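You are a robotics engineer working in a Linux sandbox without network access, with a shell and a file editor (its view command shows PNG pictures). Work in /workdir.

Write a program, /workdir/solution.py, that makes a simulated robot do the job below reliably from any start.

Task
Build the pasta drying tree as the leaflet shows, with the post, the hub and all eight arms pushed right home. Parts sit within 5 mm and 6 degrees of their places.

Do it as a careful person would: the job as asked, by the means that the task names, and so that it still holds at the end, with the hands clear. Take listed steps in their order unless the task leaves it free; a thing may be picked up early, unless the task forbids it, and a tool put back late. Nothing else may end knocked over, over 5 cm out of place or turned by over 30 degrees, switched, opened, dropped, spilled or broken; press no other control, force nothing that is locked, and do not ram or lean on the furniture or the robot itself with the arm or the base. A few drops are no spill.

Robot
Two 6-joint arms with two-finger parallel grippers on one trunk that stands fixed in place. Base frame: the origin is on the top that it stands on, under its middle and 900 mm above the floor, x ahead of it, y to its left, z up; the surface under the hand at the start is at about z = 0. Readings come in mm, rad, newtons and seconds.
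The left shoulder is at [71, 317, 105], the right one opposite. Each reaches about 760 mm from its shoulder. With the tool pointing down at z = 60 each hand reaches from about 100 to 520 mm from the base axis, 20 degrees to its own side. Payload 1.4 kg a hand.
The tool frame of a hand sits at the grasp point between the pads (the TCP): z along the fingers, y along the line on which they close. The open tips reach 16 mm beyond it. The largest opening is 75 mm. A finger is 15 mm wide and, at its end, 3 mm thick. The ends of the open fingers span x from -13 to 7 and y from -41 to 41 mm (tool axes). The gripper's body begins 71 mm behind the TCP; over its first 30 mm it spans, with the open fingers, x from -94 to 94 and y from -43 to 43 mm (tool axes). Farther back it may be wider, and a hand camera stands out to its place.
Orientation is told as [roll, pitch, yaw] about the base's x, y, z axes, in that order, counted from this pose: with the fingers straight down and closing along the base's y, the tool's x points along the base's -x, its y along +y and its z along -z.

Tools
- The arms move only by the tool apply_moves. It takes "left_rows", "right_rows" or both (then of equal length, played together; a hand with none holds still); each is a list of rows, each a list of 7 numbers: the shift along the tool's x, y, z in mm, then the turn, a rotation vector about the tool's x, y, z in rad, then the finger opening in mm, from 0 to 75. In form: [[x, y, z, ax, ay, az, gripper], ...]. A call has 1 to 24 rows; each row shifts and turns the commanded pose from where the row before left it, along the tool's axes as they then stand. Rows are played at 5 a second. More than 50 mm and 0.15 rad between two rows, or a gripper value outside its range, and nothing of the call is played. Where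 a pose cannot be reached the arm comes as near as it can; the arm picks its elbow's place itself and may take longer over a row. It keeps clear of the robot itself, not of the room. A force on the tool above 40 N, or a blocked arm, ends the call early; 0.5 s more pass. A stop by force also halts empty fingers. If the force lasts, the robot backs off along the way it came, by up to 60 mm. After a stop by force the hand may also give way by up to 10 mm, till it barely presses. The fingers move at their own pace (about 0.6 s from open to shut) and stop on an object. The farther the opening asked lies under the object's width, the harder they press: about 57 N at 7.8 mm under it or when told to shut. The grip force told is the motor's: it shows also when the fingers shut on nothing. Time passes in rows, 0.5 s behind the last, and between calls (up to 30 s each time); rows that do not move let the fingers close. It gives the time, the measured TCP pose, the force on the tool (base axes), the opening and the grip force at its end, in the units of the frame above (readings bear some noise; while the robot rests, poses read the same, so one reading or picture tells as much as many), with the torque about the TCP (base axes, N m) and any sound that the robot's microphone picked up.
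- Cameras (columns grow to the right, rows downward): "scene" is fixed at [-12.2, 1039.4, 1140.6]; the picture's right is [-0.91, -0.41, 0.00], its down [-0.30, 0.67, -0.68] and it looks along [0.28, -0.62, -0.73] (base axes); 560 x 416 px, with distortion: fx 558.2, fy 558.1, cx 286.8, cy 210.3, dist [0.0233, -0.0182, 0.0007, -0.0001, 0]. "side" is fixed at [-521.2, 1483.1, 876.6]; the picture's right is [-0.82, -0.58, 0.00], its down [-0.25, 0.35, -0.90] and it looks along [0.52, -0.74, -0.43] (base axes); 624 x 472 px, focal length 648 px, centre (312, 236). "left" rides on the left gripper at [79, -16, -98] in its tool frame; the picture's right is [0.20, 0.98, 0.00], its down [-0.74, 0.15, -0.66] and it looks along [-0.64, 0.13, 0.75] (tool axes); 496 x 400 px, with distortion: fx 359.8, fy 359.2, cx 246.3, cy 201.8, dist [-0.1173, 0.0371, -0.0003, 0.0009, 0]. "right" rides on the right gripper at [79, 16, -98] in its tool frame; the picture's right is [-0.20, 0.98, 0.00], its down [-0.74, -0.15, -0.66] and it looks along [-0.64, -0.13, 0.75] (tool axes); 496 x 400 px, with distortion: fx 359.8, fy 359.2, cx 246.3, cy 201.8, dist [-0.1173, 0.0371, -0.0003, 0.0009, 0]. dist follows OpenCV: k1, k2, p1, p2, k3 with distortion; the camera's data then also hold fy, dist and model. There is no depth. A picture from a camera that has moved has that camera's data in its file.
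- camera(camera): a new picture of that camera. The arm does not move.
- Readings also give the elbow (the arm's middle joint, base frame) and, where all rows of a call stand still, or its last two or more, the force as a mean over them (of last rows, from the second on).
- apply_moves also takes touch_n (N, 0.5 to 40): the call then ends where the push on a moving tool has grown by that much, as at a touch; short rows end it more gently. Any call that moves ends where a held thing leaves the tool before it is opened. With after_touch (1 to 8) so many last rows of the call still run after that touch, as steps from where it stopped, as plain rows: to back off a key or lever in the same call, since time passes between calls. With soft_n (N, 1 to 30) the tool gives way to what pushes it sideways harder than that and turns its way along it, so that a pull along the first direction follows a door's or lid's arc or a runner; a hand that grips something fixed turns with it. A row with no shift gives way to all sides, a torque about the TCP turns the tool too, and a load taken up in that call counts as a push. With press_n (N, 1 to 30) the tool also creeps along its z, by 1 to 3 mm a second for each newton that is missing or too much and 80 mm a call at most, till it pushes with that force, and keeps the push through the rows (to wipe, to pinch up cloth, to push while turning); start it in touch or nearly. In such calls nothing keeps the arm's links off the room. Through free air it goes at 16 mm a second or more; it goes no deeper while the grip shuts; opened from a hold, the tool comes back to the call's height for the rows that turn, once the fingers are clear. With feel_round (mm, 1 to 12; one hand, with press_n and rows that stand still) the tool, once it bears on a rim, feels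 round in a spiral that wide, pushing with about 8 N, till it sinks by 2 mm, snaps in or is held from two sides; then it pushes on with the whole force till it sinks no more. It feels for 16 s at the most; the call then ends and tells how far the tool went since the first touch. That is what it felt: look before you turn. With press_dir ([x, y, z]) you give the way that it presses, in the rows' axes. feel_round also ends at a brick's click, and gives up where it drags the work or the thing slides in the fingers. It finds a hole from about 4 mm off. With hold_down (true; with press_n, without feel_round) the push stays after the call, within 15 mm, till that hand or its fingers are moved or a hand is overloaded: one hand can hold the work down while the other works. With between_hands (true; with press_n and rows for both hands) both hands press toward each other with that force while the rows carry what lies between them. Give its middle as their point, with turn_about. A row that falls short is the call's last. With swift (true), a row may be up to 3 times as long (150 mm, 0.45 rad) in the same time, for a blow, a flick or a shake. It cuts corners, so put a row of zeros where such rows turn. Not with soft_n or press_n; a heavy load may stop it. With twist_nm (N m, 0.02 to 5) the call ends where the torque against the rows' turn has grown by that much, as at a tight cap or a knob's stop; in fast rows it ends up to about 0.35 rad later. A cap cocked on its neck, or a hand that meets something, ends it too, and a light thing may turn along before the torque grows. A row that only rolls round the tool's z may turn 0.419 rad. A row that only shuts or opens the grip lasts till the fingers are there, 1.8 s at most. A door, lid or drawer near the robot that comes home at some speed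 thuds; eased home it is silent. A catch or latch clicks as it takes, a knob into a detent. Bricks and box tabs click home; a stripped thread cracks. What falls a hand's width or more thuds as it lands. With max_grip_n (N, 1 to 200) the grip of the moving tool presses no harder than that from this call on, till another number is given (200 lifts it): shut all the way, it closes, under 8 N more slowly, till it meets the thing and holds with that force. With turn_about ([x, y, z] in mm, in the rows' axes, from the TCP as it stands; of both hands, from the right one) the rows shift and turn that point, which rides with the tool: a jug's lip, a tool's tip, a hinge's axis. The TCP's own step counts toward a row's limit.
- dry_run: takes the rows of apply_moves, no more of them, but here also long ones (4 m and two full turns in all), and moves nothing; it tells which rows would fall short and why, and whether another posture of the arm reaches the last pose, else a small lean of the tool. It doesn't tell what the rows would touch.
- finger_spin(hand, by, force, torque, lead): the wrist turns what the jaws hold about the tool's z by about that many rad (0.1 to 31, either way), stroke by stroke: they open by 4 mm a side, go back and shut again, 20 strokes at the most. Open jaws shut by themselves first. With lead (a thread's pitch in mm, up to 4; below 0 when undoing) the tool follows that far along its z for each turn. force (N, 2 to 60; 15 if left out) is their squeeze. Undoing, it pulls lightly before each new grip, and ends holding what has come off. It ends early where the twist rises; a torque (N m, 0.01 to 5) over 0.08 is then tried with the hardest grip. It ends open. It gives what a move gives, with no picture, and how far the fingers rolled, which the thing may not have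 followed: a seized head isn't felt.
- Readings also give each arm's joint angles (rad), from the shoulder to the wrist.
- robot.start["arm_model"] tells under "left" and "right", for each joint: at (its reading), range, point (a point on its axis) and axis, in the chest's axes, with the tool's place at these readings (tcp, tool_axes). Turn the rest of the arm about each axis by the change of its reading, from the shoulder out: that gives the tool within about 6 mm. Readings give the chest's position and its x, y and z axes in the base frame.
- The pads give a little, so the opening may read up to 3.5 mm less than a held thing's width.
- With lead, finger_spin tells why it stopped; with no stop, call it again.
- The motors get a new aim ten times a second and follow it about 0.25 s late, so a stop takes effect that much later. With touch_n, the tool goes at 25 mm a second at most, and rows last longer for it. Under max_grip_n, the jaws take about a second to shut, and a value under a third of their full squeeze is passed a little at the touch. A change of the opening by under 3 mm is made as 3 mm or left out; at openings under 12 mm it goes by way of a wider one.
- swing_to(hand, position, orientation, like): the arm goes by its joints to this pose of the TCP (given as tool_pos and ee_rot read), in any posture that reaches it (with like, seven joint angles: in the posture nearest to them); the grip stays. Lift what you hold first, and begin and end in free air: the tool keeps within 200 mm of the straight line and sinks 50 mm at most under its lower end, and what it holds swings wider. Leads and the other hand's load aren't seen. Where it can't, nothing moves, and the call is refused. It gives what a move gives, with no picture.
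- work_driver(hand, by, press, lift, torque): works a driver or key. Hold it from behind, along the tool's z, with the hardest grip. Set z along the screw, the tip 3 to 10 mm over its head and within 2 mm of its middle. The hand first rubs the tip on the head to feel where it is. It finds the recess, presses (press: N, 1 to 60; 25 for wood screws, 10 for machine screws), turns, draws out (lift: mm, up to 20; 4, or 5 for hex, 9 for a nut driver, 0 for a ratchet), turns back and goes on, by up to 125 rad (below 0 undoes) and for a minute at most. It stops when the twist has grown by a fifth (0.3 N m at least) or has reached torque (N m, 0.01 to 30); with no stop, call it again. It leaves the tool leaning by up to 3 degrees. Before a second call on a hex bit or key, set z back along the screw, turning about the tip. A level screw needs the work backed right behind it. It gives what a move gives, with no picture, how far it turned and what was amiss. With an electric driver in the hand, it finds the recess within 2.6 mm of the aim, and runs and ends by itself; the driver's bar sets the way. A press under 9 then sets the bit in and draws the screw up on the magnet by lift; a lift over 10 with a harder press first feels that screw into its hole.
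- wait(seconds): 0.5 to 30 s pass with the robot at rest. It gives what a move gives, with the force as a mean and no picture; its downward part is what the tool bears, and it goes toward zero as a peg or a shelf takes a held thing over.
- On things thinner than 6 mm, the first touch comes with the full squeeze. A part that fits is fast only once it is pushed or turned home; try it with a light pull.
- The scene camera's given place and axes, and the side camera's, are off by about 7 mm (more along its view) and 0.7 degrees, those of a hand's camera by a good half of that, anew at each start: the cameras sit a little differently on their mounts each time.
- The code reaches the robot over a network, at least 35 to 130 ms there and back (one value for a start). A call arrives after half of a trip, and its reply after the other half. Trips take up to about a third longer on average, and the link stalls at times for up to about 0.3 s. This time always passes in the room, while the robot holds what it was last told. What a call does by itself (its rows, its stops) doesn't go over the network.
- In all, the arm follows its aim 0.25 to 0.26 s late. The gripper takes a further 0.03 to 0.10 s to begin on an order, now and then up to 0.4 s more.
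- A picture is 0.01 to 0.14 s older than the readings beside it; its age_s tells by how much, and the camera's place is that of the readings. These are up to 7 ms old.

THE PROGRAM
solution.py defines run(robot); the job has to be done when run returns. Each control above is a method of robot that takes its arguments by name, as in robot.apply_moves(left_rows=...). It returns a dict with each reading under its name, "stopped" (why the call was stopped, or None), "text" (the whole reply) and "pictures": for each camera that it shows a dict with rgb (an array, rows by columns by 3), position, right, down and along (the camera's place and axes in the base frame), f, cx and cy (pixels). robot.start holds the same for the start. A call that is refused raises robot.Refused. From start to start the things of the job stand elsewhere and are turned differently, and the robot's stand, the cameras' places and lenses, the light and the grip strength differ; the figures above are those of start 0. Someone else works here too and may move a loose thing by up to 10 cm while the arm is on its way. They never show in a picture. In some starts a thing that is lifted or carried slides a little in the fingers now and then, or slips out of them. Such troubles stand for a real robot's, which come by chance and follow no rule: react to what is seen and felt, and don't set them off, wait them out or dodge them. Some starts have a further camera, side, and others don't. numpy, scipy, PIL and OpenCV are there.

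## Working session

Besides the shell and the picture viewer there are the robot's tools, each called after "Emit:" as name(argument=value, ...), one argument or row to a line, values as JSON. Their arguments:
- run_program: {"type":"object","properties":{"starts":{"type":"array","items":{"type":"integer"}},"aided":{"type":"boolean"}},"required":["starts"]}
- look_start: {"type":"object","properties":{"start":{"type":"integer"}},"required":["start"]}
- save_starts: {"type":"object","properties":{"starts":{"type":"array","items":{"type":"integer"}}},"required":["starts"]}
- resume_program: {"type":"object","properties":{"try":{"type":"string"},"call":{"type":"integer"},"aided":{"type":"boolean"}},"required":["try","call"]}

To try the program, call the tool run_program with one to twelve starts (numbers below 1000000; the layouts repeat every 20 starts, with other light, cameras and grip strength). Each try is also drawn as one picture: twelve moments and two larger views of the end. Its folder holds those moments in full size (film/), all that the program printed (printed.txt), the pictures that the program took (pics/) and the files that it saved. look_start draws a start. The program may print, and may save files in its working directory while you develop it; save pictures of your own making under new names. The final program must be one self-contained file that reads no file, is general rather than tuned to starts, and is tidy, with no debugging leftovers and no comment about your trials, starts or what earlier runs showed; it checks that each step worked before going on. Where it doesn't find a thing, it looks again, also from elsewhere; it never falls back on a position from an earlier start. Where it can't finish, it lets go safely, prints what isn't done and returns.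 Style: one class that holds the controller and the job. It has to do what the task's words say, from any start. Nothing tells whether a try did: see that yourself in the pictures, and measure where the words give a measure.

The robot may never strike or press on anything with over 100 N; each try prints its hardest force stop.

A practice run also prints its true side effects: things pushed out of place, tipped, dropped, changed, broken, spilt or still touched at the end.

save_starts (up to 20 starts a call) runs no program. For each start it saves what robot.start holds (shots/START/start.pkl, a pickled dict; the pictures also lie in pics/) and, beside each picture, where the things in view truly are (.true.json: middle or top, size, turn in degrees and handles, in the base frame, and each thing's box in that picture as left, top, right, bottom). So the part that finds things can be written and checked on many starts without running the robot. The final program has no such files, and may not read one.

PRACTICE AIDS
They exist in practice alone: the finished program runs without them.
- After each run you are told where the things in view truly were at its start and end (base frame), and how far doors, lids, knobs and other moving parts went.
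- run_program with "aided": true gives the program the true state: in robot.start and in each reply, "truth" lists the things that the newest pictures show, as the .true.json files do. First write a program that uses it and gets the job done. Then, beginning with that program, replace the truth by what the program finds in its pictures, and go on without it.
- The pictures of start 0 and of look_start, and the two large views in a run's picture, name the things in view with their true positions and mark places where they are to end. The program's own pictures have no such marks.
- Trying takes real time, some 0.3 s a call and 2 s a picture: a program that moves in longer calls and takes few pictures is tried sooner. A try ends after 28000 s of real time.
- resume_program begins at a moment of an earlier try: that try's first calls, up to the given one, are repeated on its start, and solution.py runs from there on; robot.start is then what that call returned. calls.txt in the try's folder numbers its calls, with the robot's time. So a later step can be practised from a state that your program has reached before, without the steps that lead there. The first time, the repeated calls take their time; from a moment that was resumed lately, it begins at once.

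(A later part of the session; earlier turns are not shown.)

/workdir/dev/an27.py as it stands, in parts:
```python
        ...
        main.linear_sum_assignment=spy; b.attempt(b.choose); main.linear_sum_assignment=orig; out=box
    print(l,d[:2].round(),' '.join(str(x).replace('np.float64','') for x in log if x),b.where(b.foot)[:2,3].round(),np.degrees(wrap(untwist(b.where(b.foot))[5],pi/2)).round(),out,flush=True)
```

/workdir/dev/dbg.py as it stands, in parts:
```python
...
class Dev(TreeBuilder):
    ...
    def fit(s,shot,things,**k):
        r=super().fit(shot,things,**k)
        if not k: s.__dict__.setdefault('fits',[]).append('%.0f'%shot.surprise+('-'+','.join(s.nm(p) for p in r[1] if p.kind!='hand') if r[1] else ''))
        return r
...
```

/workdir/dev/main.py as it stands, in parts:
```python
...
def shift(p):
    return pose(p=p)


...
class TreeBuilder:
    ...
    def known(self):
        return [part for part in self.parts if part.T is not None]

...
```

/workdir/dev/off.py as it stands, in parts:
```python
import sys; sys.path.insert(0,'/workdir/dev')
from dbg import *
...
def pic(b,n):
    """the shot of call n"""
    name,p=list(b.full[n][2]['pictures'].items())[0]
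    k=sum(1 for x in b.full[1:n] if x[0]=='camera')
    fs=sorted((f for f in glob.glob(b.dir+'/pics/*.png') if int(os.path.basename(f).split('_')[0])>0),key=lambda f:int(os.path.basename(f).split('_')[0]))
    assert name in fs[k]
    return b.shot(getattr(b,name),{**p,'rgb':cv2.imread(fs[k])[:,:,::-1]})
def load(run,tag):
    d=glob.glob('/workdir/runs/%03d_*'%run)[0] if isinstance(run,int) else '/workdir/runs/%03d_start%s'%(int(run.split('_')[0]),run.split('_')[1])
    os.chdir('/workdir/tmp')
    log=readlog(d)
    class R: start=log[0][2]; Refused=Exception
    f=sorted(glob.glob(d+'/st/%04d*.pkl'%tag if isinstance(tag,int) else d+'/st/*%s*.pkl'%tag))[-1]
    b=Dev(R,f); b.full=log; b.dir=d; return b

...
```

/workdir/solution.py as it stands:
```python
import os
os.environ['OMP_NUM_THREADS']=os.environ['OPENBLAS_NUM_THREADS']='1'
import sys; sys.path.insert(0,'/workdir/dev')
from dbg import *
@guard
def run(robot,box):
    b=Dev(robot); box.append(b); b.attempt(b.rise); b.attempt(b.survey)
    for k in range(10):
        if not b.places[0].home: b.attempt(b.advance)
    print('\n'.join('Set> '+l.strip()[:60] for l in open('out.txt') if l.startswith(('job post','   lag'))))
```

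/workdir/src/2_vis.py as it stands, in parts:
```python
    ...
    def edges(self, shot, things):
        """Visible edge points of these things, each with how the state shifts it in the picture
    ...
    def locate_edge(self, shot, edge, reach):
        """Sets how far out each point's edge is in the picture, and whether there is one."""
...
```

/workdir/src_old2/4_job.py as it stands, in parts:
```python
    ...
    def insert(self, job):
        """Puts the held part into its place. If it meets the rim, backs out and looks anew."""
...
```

```bash
cd /workdir; cp dev/final_v4.py solution.py; cut -c1-170 runs/051_start113/out.txt | head -150
```

```text
look 4 l rod3:new rod4:new rod5:new   | 0 2.5s
look 6 l rod5:9.3 rod6:new   | 3 1.6s
look 8 l foot:new hub:new   | 0 3.0s
look 10 l foot:1.5   | 2 3.0s
look 14 r foot:23.8 hub:33.0   | 8 2.5s
look 16 r foot:2.3 post:new hub:2.3   | 1 2.2s
look 18 r post:1.8 rod7:new rod8:new rod9:new rod10:new   | 1 1.7s
== mark 20 job t 64.1
job post 1 [362.81  69.07  19.96] place 0 right [ 6.5  0.  30. ] [-0.92  0.   -0.38] direct 17.5
look 24 r foot:2.6 post:3.1 rod7:3.4   | 4 0.9s
look 26 r foot:1.0 post:0.7 rod7:0.9   | 2 3.0s
   SLID [(1, 78)]
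look 31 r foot:1.0 post:78.0 rod7:0.6 rod8:0.6   | 2 2 4.4s
   seat room 26.952285539385556
look 34 r post:1.5   | 2 3.3s
   TRUE new place drying tree foot [254.0, 261.0, 21.0] -87.0 0
look 36 l post:1.8 hub:1.2  ABSENT ['foot'] | 1-foot 0-foot 3.9s
   sight [ 0.95 -0.   -0.3 ] 0 0.85 [ 5.15 -4.85 89.8 ]
look 38 l foot:84.4 post:2.9 hub:3.3   | 1-foot 0-foot 5.4s
Setback: the foot has been moved.
== mark 39 job t 126.5
   seat room 30.064107824473965
look 42 r post:1.3   | 0 2.6s
   TRUE new place drying tree foot [180.0, 300.0, 19.0] -80.0 4
look 44 l post:1.5 hub:2.8 rod5:3.1 rod6:2.8  ABSENT ['foot'] | 3-foot 0-foot 4.5s
   sight [ 0.74 -0.63 -0.23] 0 2.4 [ 4.71 -4.27 92.76]
look 46 l post:0.8 hub:2.2 rod6:2.4 LOST ['foot']  | 6-foot 0-foot 4.5s
Setback: the foot has been moved.
== mark 47 job t 154.9
look 49 l post:5.0 hub:1.4 rod6:1.2   | 7 3.4s
   SLID [(1, -72)]
look 51 l post:74.2 hub:1.9   | 1 2 3.4s
look 54 l rod5:2.0 rod6:1.8   | 1 2.5s
look 57 l rod3:1.0 rod4:1.2 rod5:0.8   | 1 2.0s
look 60 l hub:1.8 rod4:0.9 rod5:1.0 rod6:1.1   | 5 2.7s
look 63 l hub:1.2 rod3:1.8 rod4:1.7 rod5:1.4 rod6:1.3   | 6 0.6s
look 65 l hub:0.6 rod5:0.3 rod6:0.1   | 5 1.0s
look 67 l hub:1.1   | 2 2.9s
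look 71 l rod4:0.9 rod5:0.9 rod6:0.9   | 1 1.8s
look 73 l rod3:0.4 rod4:0.4 rod5:0.4 rod6:0.3   | 0 2.0s
look 75 l post:0.5 hub:0.6 rod4:0.8 rod5:0.7 rod6:0.7   | 1 3.1s
look 78 l post:0.9 hub:1.8 rod6:1.5   | 4 3.7s
look 80 l hub:1.4   | 2 3.2s
Setback: the foot is not to be seen.
== mark 82 job t 295.8
set down [363.21  69.43  21.05]
look 84 r post:0.6 rod7:1.7   | 4 3.2s
look 89 r post:1.4 rod7:0.3 rod8:0.2   | 1 0.8s
== mark 89 job t 313.8
look 91 l hub:1.2 rod5:1.1 rod6:1.1   | 2 0.8s
look 93 l hub:1.1   | 1 0.7s
look 95 l hub:1.6 rod3:1.6 rod4:1.5 rod5:1.5 rod6:1.5   | 4 0.5s
look 98 l rod3:0.8 rod4:0.8 rod5:0.8 rod6:0.8   | 2 0.5s
look 101 l hub:0.9 rod3:0.8 rod4:0.8 rod5:0.8 rod6:0.8   | 1 0.8s
look 104 l hub:0.6 rod3:0.3 rod4:0.3 rod5:0.3 rod6:0.4   | 2 0.8s
look 106 l hub:0.5 rod5:0.7 rod6:0.7   | 1 0.7s
look 108 l post:1.5 hub:0.4   | 1 0.7s
look 112 r post:3.6 rod7:1.6 rod8:1.4 rod9:2.0 rod10:2.9   | 5 1.0s
look 115 r post:1.4 rod7:1.4 rod8:1.6 rod9:1.6 rod10:1.7   | 6 0.8s
look 117 r post:0.9 hub:1.5 rod7:0.7 rod8:0.7 rod9:0.6   | 3 0.8s
look 119 r post:2.2 hub:3.3   | 10 0.8s
look 121 r post:0.7 hub:1.0   | 1 0.7s
look 125 l rod3:1.1 rod4:1.1 rod5:1.0 rod6:1.0   | 1 0.6s
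look 127 l rod3:0.5 rod4:0.5 rod5:0.5 rod6:0.5   | 1 0.7s
look 129 l hub:1.0 rod3:1.1 rod4:1.0 rod5:1.0 rod6:1.0   | 2 0.8s
look 131 l hub:2.0   | 5 0.8s
look 133 l post:1.9 hub:1.3   | 5 0.7s
look 136 r rod10:1.2   | 1 0.8s
look 138 r post:2.6 rod7:2.5 rod8:2.4 rod9:2.3 rod10:2.2   | 8 0.7s
look 140 r post:0.6 rod7:0.5 rod8:0.5 rod9:0.5 rod10:0.5   | 1 0.8s
look 142 r post:0.5   | 0 0.8s
look 144 r post:0.6 hub:1.0   | 1 0.5s
Setback: the foot is not to be seen.
== mark 147 job t 464.8
look 149 l hub:1.2 rod6:1.2   | 1 0.8s
look 151 l post:1.0 hub:0.5   | 2 0.5s
look 153 l hub:1.9 rod5:1.9 rod6:1.8   | 4 0.8s
look 156 l hub:0.5 rod3:0.4 rod4:0.4 rod5:0.4 rod6:0.4   | 1 0.7s
look 158 l hub:0.9 rod3:1.1 rod4:1.0 rod5:0.9 rod6:0.9   | 3 0.7s
look 160 l hub:1.6 rod3:1.4 rod4:1.3 rod5:1.3 rod6:1.3   | 7 0.8s
look 162 l hub:0.1 rod6:0.1   | 0 0.8s
look 164 l post:0.9 hub:1.3   | 5 0.8s
look 168 r rod8:1.1 rod9:1.1 rod10:1.1   | 1 0.8s
look 170 r post:1.0 hub:1.3 rod7:0.9 rod8:0.8 rod9:0.8 rod10:0.7   | 2 0.6s
look 172 r post:1.5 hub:2.0 rod7:1.6 rod8:1.5 rod9:1.5 rod10:1.5   | 7 0.9s
look 175 r post:0.4 rod7:0.4 rod8:0.4 rod9:0.4 rod10:0.4   | 1 0.8s
look 177 r post:1.1 hub:2.2   | 3 0.9s
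look 181 l rod3:0.5 rod4:0.4 rod5:0.4 rod6:0.4   | 1 0.8s
look 184 l rod3:1.0 rod4:0.9 rod5:0.8 rod6:0.8   | 1 0.8s
look 186 l hub:0.2 rod4:0.2 rod5:0.2 rod6:0.2   | 0 0.6s
look 189 l hub:0.6   | 1 0.8s
look 191 l hub:1.8   | 3 0.6s
look 195 r rod8:1.4 rod9:1.3 rod10:1.3   | 3 0.8s
look 197 r post:0.6 rod7:0.6 rod8:0.7 rod9:0.7 rod10:0.7   | 1 0.8s
look 199 r post:0.3 rod7:0.4 rod8:0.4 rod9:0.4 rod10:0.4   | 1 0.8s
look 201 r post:0.7 hub:0.8   | 1 0.6s
look 203 r hub:0.2   | 0 0.7s
Setback: the foot is not to be seen.
== mark 206 job t 621.1
look 208 l hub:1.2   | 1 0.7s
look 210 l post:0.9 hub:0.9 rod7:1.2 rod8:1.3 rod9:1.4   | 3 0.8s
look 212 l hub:0.7 rod3:0.7 rod4:0.7 rod5:0.7 rod6:0.7   | 1 0.9s
look 215 l rod3:1.2 rod4:1.1   | 2 0.5s
look 217 l hub:0.7 rod3:0.6 rod4:0.6 rod5:0.6 rod6:0.6   | 2 0.8s
look 219 l hub:0.9 rod3:1.2 rod4:1.1 rod5:1.0 rod6:0.9   | 2 0.7s
look 221 l hub:0.5 rod5:0.6 rod6:0.6   | 1 0.9s
look 223 l post:1.1 hub:0.8   | 2 0.8s
look 227 r rod8:0.5 rod9:0.4 rod10:0.4   | 1 0.8s
look 229 r post:1.1 rod7:1.1 rod8:1.0 rod9:0.9 rod10:0.9   | 3 0.8s
look 231 r post:0.3 hub:0.3 rod7:0.3 rod8:0.3 rod9:0.4 rod10:0.4   | 2 0.9s
look 233 r post:1.1 hub:2.0 rod7:1.0   | 4 0.8s
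look 235 r hub:2.3   | 8 0.8s
look 240 l rod3:0.5 rod4:0.5 rod5:0.5 rod6:0.5   | 1 0.7s
look 242 l rod3:0.6 rod4:0.6 rod5:0.5 rod6:0.5   | 1 0.5s
look 245 l hub:0.2 rod6:0.1   | 0 0.7s
look 248 l hub:0.9 rod5:1.0 rod6:1.0   | 2 0.8s
look 250 l post:0.5 hub:0.2 rod7:0.6   | 1 0.9s
look 254 r rod9:0.4 rod10:0.4   | 0 0.7s
look 256 r rod7:1.0 rod8:0.9 rod9:0.8 rod10:0.8   | 2 0.7s
look 258 r post:0.7 rod7:0.6 rod8:0.6 rod9:0.5 rod10:0.5   | 1 0.6s
look 260 r post:1.3 hub:2.0   | 4 0.6s
look 262 r hub:1.9   | 3 0.8s
Setback: the foot is not to be seen.
== mark 265 job t 777.0
look 267 l    | 0 0.5s
look 269 l    | 0 0.3s
look 271 l hub:1.0 rod4:0.8 rod5:0.8 rod6:0.8   | 1 0.7s
look 274 l rod3:0.2 rod4:0.2 rod5:0.2 rod6:0.2   | 0 0.8s
look 276 l rod3:0.5 rod4:0.5 rod5:0.5 rod6:0.5   | 0 0.8s
look 279 l hub:0.7 rod6:0.5   | 1 0.6s
look 282 l hub:0.3 rod5:0.5 rod6:0.4   | 0 0.8s
look 284 l post:0.7 hub:0.7   | 1 0.7s
look 288 r rod8:1.2 rod9:1.2 rod10:1.2   | 1 0.7s
look 290 r post:0.5 rod7:0.4 rod8:0.4 rod9:0.4 rod10:0.4   | 1 0.8s
look 292 r post:0.6 rod7:0.7 rod8:0.7 rod9:0.7   | 2 0.7s
look 294 r post:0.7 hub:0.7   | 2 0.6s
look 296 r hub:0.7 rod6:0.7   | 1 0.9s
look 300 l rod3:0.6 rod4:0.6 rod5:0.6 rod6:0.6   | 1 0.7s
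look 302 l rod3:0.8 rod4:0.8 rod5:0.8 rod6:0.8   | 1 0.7s
look 304 l foot:new hub:0.7 rod4:0.5 rod5:0.5 rod6:0.6   | 1 1.3s
job post 1 [362.62  69.07  20.99] place 0 right [ 6.5  0.  50. ] [-0.99  0.   -0.13] direct 4.0
look 309 r foot:0.5 post:0.3 rod7:0.2   | 1 0.7s
look 311 r foot:4.8 post:1.0 rod7:1.0   | 9-foot 1 1.1s
look 316 r foot:0.5 post:0.8 rod7:0.3   | 1 3.4s
   seat room 43.8911656488484
look 318 r post:0.6   | 0 0.5s
   sight [ 0.6  -0.66 -0.45] 0 3.97 [-1.73 -7.24 92.37]
   sight [ 0.6  -0.66 -0.45] 0 3.97 [-1.73 -7.24 92.37]
   sight [ 0.6  -0.66 -0.45] 0 3.97 [-1.73 -7.24 92.37]
   sight [ 0.6  -0.66 -0.45] 0 3.97 [-1.73 -7.24 92.37]
```

```bash
cd /workdir; cut -c1-220 runs/051_start132/out.txt | head -110
```

```text
look 4 l hub:new rod3:new rod4:new rod5:new   | 0 3.1s
look 6 l hub:10.3 rod4:10.6   | 8 1.2s
look 8 l hub:0.6   | 1 1.4s
look 11 l foot:new post:new hub:1.7   | 0 2.4s
look 14 r foot:12.0 post:12.1 hub:11.4   | 3 1.8s
look 16 r foot:4.8 post:3.3 hub:6.3 rod6:new rod7:new   | 5 1.9s
look 18 r post:1.3 rod6:1.2 rod7:1.4 rod8:new rod9:new   | 2 1.5s
look 20 r rod9:3.2   | 1 1.2s
look 24 l hub:1.9 rod3:2.0 rod4:1.9 rod5:2.9 rod10:new   | 6 1.1s
== mark 25 job t 77.0
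job post 1 [305.47 126.18  20.42] place 0 right [ 6.5  0.  15. ] [-0.92  0.   -0.38] direct 19.1
look 29 r foot:0.8 post:1.4 rod6:1.8 rod7:1.9   | 3 0.9s
look 31 r foot:1.0 post:1.0 rod6:0.9   | 2 0.7s
   SLID [(1, 63)]
look 36 r foot:2.1 post:62.9 rod6:1.4 rod7:1.4   | 7 8 4.6s
   seat room 25.887871911552793
look 38 r post:0.5   | 2 2.9s
look 40 l foot:2.8 post:2.9 hub:2.1   | 6 3.6s
   sight [ 0.73 -0.58 -0.36] 1 3.39 [-1.68 -2.6  93.59]
look 42 l foot:1.9 post:0.8 hub:1.8   | 5 2.9s
   sight [ 0.43 -0.87 -0.22] 2 3.39 [-1.73 -2.91 93.34]
look 44 l foot:3.4 post:0.8 hub:3.8 rod6:4.7 rod7:5.2   | 6 3.1s
   sight [ 0.86  0.51 -0.09] 3 3.39 [-1.8  -2.07 93.34]
look 46 l foot:0.6 post:3.8 hub:1.0   | 2 3.0s
   sight [ 0.36 -0.79 -0.5 ] 4 0.81 [-2.07 -2.14 89.46]
look 48 l foot:1.0 post:0.3 hub:0.9   | 3 3.6s
   sight [ 0.26 -0.95 -0.16] 5 0.81 [-2.09 -1.93 89.11]
   ! 58 stopped in row 3 (right hand): the arm was blocked; the commanded pose is now the measured one {'stopped in row 3 (right hand)': 'the arm was blocked; the commanded pose is now the measured one'}
Setback: the move was stopped: stopped in row 3 (right hand): the arm was blocked; the commanded pose is now the measured one.
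== mark 59 job t 184.8
   seat room 31.917991560859242
look 62 r post:4.4 hub:0.7   | 3 2.9s
   TRUE new place drying tree foot [267.0, 235.0, 33.0] -90.0 9
look 64 l post:2.2 hub:6.9 rod4:7.2  ABSENT ['foot'] | 14-foot 0-foot 4.4s
   sight [ 0.88 -0.31 -0.35] 0 0.57 [ -5.65 -26.06  70.87]
look 66 l post:0.5 hub:1.8 LOST ['foot']  | 3-foot 0-foot 4.4s
Setback: the foot has been moved.
== mark 67 job t 213.9
look 69 l hub:1.0 rod4:0.9   | 1 3.5s
look 71 l post:1.7 hub:3.0 rod6:2.6 rod7:2.6   | 6 3.5s
look 74 l post:2.2 hub:1.7 rod3:1.9 rod4:1.8 rod5:2.0   | 5-post 0 2.7s
look 77 l rod3:0.4 rod4:0.4 rod5:0.4 rod10:9.5   | 2 1.9s
look 79 l hub:0.9 rod3:0.9 rod4:0.8 rod5:0.9 rod10:0.9   | 1 2.0s
look 81 l hub:0.6 rod3:0.6 rod4:0.6   | 1 2.3s
   SLID [(1, -51)]
look 83 l hub:1.0   | 2 2 4.1s
look 85 l post:1.4   | 1 2.4s
look 89 l hub:1.9 rod3:1.8 rod4:1.8 rod5:1.8 rod10:1.7   | 5 1.8s
look 91 l hub:0.4 rod3:0.4 rod4:0.4 rod5:0.5 rod10:0.5   | 1 1.8s
look 94 l hub:1.4 rod3:1.6 rod4:1.5 rod5:1.8 rod10:1.9   | 5 2.2s
look 96 l post:0.8 hub:0.5   | 1 1.0s
look 99 l post:1.3   | 1 3.3s
Setback: the foot is not to be seen.
== mark 102 job t 351.4
set down [305.03 126.37  20.79]
look 104 r post:0.1 rod6:0.3 rod7:0.3   | 1 3.2s
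   TRUE new place drying tree foot [283.0, 235.0, 21.0] -90.0 0
look 109 r post:11.3 rod6:0.8 rod7:0.8   | 8 0.8s
   TRUE new place drying tree post [319.0, 110.0, 20.0] -91.0 90
== mark 109 job t 368.7
look 111 l foot:new hub:0.5 rod4:0.6   | 0 1.6s
job post 1 [307.98 122.34  18.69] place 0 left [ 6.5  0.  50. ] [-0.87  0.   -0.5 ] direct 9.6
look 118 l foot:1.5 post:3.0 rod6:2.1 rod7:2.3   | 5 0.7s
look 120 l foot:0.5 post:0.8 rod6:0.8 rod7:0.9   | 2 0.8s
look 125 l foot:0.6 post:0.2 rod6:1.0 rod7:1.1   | 3 3.5s
   seat room 21.95611479593836
look 128 l post:0.7   | 0 3.2s
look 132 r foot:0.3 post:3.8 hub:0.4   | 2 0.9s
   sight [ 0.03  0.96 -0.29] 1 1.13 [-1.52  2.3  88.52]
look 135 r foot:2.2 post:1.6 hub:2.6 rod6:1.9   | 5 3.5s
   sight [ 0.56  0.57 -0.6 ] 2 0.54 [-1.64  2.42 88.6 ]
look 140 r foot:0.1 post:0.1 hub:0.1 rod6:0.1   | 0 3.3s
look 141 l post:0.0   | 0 3.2s
   ready [-0.9   0.1  23.59]
         [('post', [282.0, 234.0, 171.0], 91.0, 0), ('foot', [283.0, 235.0, 21.0], -90.0, 0)]
   lag [-0.81 -0.71 11.23] [-1.03 -0.2  11.11] True True
         [('post', [281.0, 235.0, 156.0], 91.0, 1), ('foot', [283.0, 235.0, 21.0], -90.0, 0)]
   lag [ 0.22 -0.45 -0.4 ] [-0.9   0.57 -0.73] True True
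         [('post', [281.0, 235.0, 144.0], 91.0, 1), ('foot', [282.0, 235.0, 21.0], -89.0, 0)]
== mark 161 job t 518.0
look 162 r    | 0 0.2s
   TRUE new place drying tree foot [377.0, 181.0, 21.0] -99.0 0
look 165 l foot:8.9 post:9.2 hub:1.4 rod6:1.6   | 9 0.7s
   inspect 0 2 1.9 0.56 0
         [('post', [377.0, 181.0, 144.0], 81.0, 0), ('foot', [377.0, 181.0, 21.0], -99.0, 0)]
Set> job post 1 [305.47 126.18  20.42] place 0 right [ 6.5  0.  1
Set> job post 1 [307.98 122.34  18.69] place 0 left [ 6.5  0.  50
Set> lag [-0.81 -0.71 11.23] [-1.03 -0.2  11.11] True True
Set> lag [ 0.22 -0.45 -0.4 ] [-0.9   0.57 -0.73] True True
```

View /workdir/runs/051_start113/film.png

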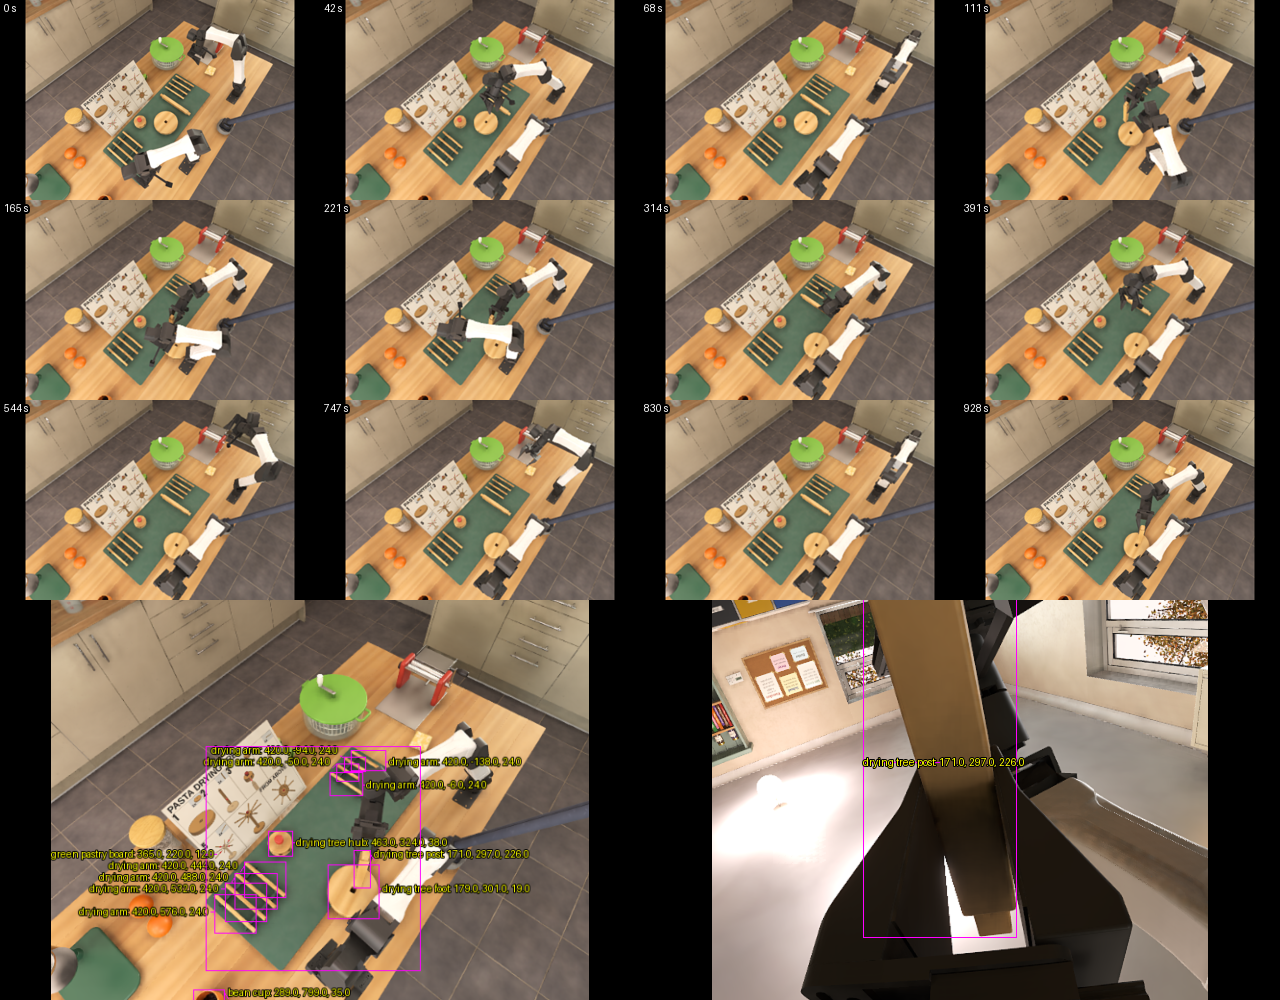

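```bash
cd /workdir; python - <<'E'
import cv2,numpy as np
ims=[cv2.imread(f'runs/{r}/ov/{n:04d}.jpg') for r,n in (('051_start113',31),('051_start132',36),('051_start113',34),('049_start132',36))]
cv2.imwrite('tmp/m.png',np.vstack([np.hstack(ims[:2]),np.hstack(ims[2:])]))
E
grep -l SLID runs/0[45]*/out.txt | wc -l; grep -H "SLID" runs/0[45]*/out.txt | sed 's/runs.//; s/.out.txt: */ /' | tr '\n' ';'
```

```text
13
042_start102 SLID [(9, 9)];042_start110 SLID [(8, 18)];042_start110 SLID [(3, -6)];042_start113 SLID [(1, 90)];042_start113 SLID [(1, -36)];042_start113 SLID [(8, 18)];042_start113 SLID [(6, 12)];042_start113 SLID [(10, 18)];042_start113 SLID [(9, -18)];042_start114 SLID [(1, -54)];042_start114 SLID [(7, 9)];042_start114 SLID [(8, -15)];042_start114 SLID [(9, 18)];042_start114 SLID [(10, -18)];044_start101 SLID [(8, 21)];044_start101 SLID [(8, -12)];045_start110 SLID [(7, -15)];045_start116 SLID [(1, 24)];045_start118 SLID [(3, 15)];049_start128 SLID [(10, 18)];049_start128 SLID [(10, -18)];049_start132 SLID [(9, -6)];049_start134 SLID [(3, 9)];049_start134 SLID [(3, -9)];051_start113 SLID [(1, 78)];051_start113 SLID [(1, -72)];051_start132 SLID [(1, 63)];051_start132 SLID [(1, -51)];
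```

View /workdir/tmp/m.png

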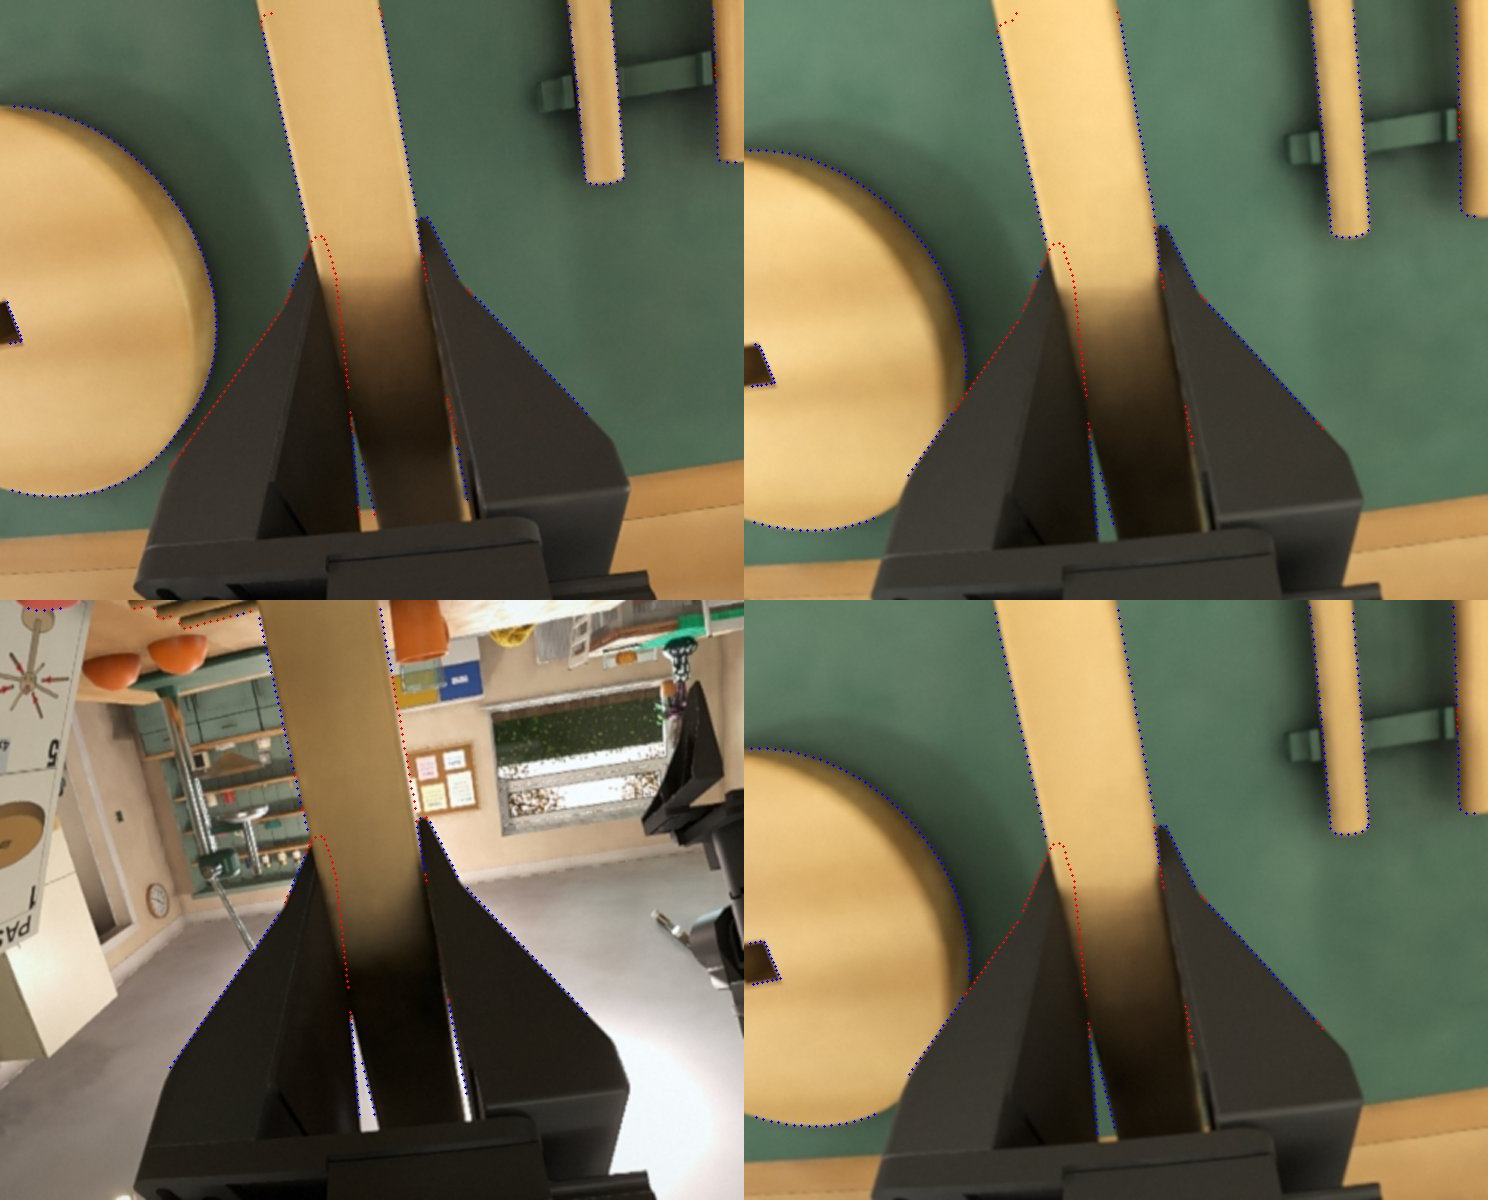

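```bash
cd /workdir; cat > tmp/sl.py <<'E'
import sys; sys.path.insert(0,'/workdir/dev')
from off import *
def counts(self,shot,part):
    c=np.zeros(4)
    for edge in self.edges(shot,[part]):
        self.locate_edge(shot, edge, 3)
        hit, end = edge.found & (abs(edge.offset) < 2.5), abs(edge.J[:, part.slots[2]]) > 0.25
        c += hit.sum(), (~(hit | edge.wooden | edge.pale)).sum(), (hit & end).sum(), end.sum()
    return c
for x in sys.argv[1:]:
    run,ns=x.split(':')
    for n in map(int,ns.split(',')):
        b=load(run,n-1); s=pic(b,n); part=b.job.part; b.fit(s,b.known()); T=part.T; out=[]
        for way in range(-99,99,3):
            part.T=T@shift(way*Z); c=counts(b,s,part); out.append((c@[1,-.5,1,0],way,c.astype(int).tolist()))
        print(run,n,s.arm.name,'now',[o for o in out if o[1]==0]); print('    best',sorted(out)[::-1][:4]); print('    ended',[o for o in out if o[2][2]>=max(3,o[2][3]/2)])
E
python tmp/sl.py 051_113:31,36,38,44,46,49,51 >tmp/a.txt & python tmp/sl.py 051_132:36,40,42,44,46,48,64,83 > tmp/b.txt; wait; cat tmp/a.txt tmp/b.txt | sed 's/np.float64//g'; python - <<'E'
import cv2,numpy as np
ims=[cv2.resize(cv2.imread(f'runs/{r}/ov/{n:04d}.jpg'),None,fx=.67,fy=.67) for r,ns in (('051_start113',(36,38,44,46)),('051_start132',(40,42,44,46,48,64,66,62))) for n in ns]
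cv2.imwrite('tmp/m.png',np.vstack([np.hstack(ims[k:k+4]) for k in (0,4,8)]))
E
```

```text
051_113 31 right now [((57.0), 0, [57, 0, 0, 0])]
    best [((74.0), 75, [74, 0, 0, 0]), ((73.5), 78, [71, 1, 3, 5]), ((73.0), 72, [73, 0, 0, 0]), ((71.0), 69, [71, 0, 0, 0])]
    ended [((73.5), 78, [71, 1, 3, 5])]
051_113 36 left now [((35.0), 0, [36, 2, 0, 7])]
    best [((59.5), -39, [59, 1, 1, 1]), ((58.5), -57, [59, 1, 0, 0]), ((58.0), -48, [58, 0, 0, 0]), ((58.0), -63, [58, 0, 0, 0])]
    ended []
051_113 38 left now [((34.5), 0, [38, 7, 0, 7])]
    best [((66.5), -75, [65, 1, 2, 9]), ((59.5), -78, [59, 1, 1, 9]), ((55.0), -45, [56, 6, 2, 3]), ((53.5), -54, [57, 7, 0, 1])]
    ended []
051_113 44 left now [((27.0), 0, [27, 0, 0, 8])]
    best [((35.0), -57, [35, 0, 0, 0]), ((35.0), -63, [35, 0, 0, 0]), ((35.0), -66, [35, 0, 0, 0]), ((35.0), -72, [35, 0, 0, 0])]
    ended []
051_113 46 left now [((17.0), 0, [17, 0, 0, 10])]
    best [((29.0), -48, [29, 0, 0, 0]), ((29.0), -51, [29, 0, 0, 0]), ((29.0), -60, [29, 0, 0, 0]), ((29.0), -63, [29, 0, 0, 0])]
    ended []
051_113 49 left now [((21.5), 0, [20, 1, 2, 13])]
    best [((63.0), -75, [62, 0, 1, 6]), ((61.0), -78, [61, 0, 0, 5]), ((59.5), -81, [60, 1, 0, 6]), ((59.5), -84, [61, 3, 0, 5])]
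    ended []
051_113 51 left now [((6.0), 0, [6, 0, 0, 1])]
    best [((27.0), -75, [21, 0, 6, 6]), ((26.0), -72, [20, 0, 6, 6]), ((21.0), -69, [17, 0, 4, 6]), ((18.5), -66, [16, 1, 3, 5])]
    ended [((27.0), -75, [21, 0, 6, 6]), ((26.0), -72, [20, 0, 6, 6]), ((21.0), -69, [17, 0, 4, 6]), ((18.5), -66, [16, 1, 3, 5])]
051_132 36 right now [((65.0), 0, [65, 0, 0, 0])]
    best [((79.0), 60, [78, 0, 1, 2]), ((78.5), 63, [76, 1, 3, 5]), ((77.0), 57, [77, 0, 0, 0]), ((76.0), 54, [76, 0, 0, 0])]
    ended [((78.5), 63, [76, 1, 3, 5])]
051_132 40 left now [((16.0), 0, [16, 0, 0, 12])]
    best [((42.0), -39, [40, 0, 2, 3]), ((40.0), -45, [40, 0, 0, 0]), ((40.0), -48, [40, 0, 0, 0]), ((40.0), -51, [40, 0, 0, 0])]
    ended []
051_132 42 left now [((12.0), 0, [12, 0, 0, 6])]
    best [((28.0), -42, [27, 0, 1, 2]), ((28.0), -45, [27, 0, 1, 2]), ((27.0), -66, [27, 0, 0, 0]), ((27.0), -81, [27, 0, 0, 0])]
    ended []
051_132 44 left now [((14.5), 0, [15, 1, 0, 1])]
    best [((23.5), -81, [24, 1, 0, 0]), ((23.0), -60, [24, 2, 0, 0]), ((23.0), -84, [24, 2, 0, 0]), ((22.5), -57, [25, 5, 0, 0])]
    ended []
051_132 46 left now [((20.5), 0, [19, 1, 2, 8])]
    best [((34.0), -30, [33, 0, 1, 1]), ((33.0), -24, [32, 0, 1, 1]), ((33.0), -27, [32, 0, 1, 1]), ((33.0), -36, [33, 0, 0, 0])]
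    ended []
051_132 48 left now [((14.0), 0, [14, 0, 0, 0])]
    best [((22.0), -48, [22, 0, 0, 0]), ((22.0), -51, [22, 0, 0, 0]), ((22.0), -63, [22, 0, 0, 0]), ((22.0), -81, [22, 0, 0, 0])]
    ended []
051_132 64 left now [((67.5), 0, [68, 3, 1, 9])]
    best [((79.5), -12, [79, 1, 1, 2]), ((79.0), -30, [80, 2, 0, 1]), ((79.0), -51, [80, 2, 0, 0]), ((79.0), -66, [78, 0, 1, 1])]
    ended [((78.5), -9, [77, 3, 3, 3])]
051_132 83 left now [((9.0), 0, [9, 0, 0, 9])]
    best [((28.0), -51, [23, 0, 5, 6]), ((25.0), -45, [21, 0, 4, 5]), ((24.0), -48, [21, 0, 3, 4]), ((19.0), -63, [19, 0, 0, 5])]
    ended [((28.0), -51, [23, 0, 5, 6]), ((24.0), -48, [21, 0, 3, 4]), ((25.0), -45, [21, 0, 4, 5])]
```

View /workdir/tmp/m.png

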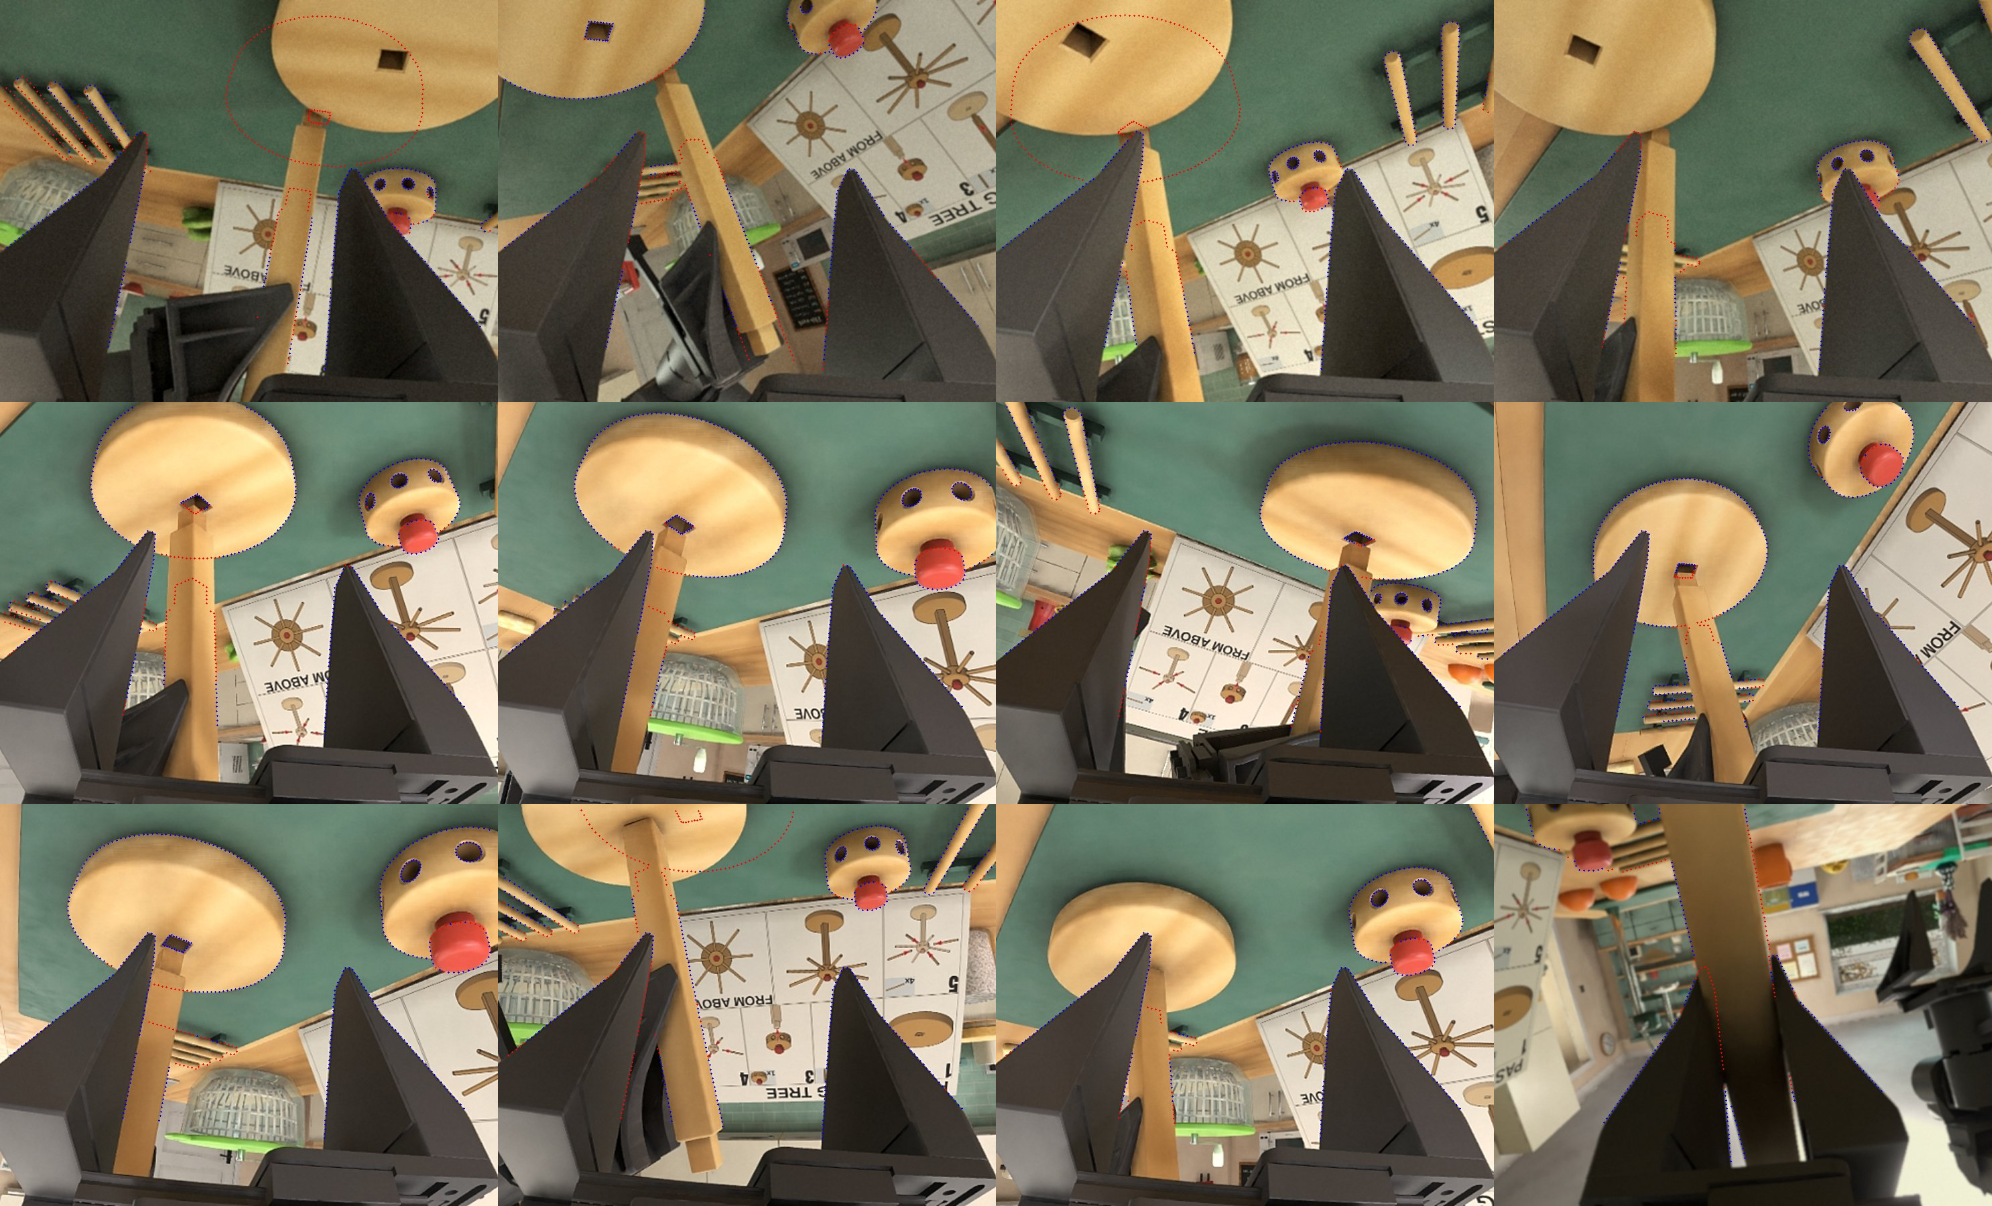

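```bash
cd /workdir; for f in runs/0[345]*/out.txt; do awk -v f=$f '/^job hub/{exit} /inspect 0/{exit} / lag /{l=1} /TRUE new place/&&!l{print f,$0}' $f; done | sed 's/runs.//; s/.out.txt *TRUE new place drying//' | head -40; grep -H "has been moved" runs/0[345]*/{out,printed}.txt 2>/dev/null | sed 's/runs.//; s/.[a-z]*.txt:Setback: the//; s/ has been moved.//' | sort -u | tr '\n' ';'
```

```text
037_start62 tree post [360.0, 55.0, 20.0] -94.0 90
041_start102 tree post [360.0, 118.0, 20.0] -90.0 90
041_start103 tree post [407.0, 105.0, 20.0] -91.0 90
041_start105 tree post [384.0, 93.0, 20.0] -90.0 90
041_start105 tree post [331.0, 92.0, 20.0] -90.0 90
042_start102 tree post [360.0, 117.0, 20.0] -90.0 90
042_start105 tree post [315.0, 53.0, 20.0] -90.0 90
045_start116 tree post [333.0, 106.0, 20.0] -90.0 90
049_start138 tree post [369.0, 149.0, 20.0] -90.0 90
051_start106 tree post [320.0, 45.0, 20.0] -69.0 90
051_start113 tree foot [254.0, 261.0, 21.0] -87.0 0
051_start113 tree foot [180.0, 300.0, 19.0] -80.0 4
051_start132 tree foot [267.0, 235.0, 33.0] -90.0 9
051_start132 tree foot [283.0, 235.0, 21.0] -90.0 0
051_start132 tree post [319.0, 110.0, 20.0] -91.0 90
036_start68 post;037_start62 post;041_start103 post;042_start102 hub;042_start105 post;042_start113 hub;042_start113 post;042_start114 post;043_start209 post;043_start211 foot;046_start215 hub;046_start222 post;049_start134 rod;049_start138 post;051_start113 foot;051_start132 foot;
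```

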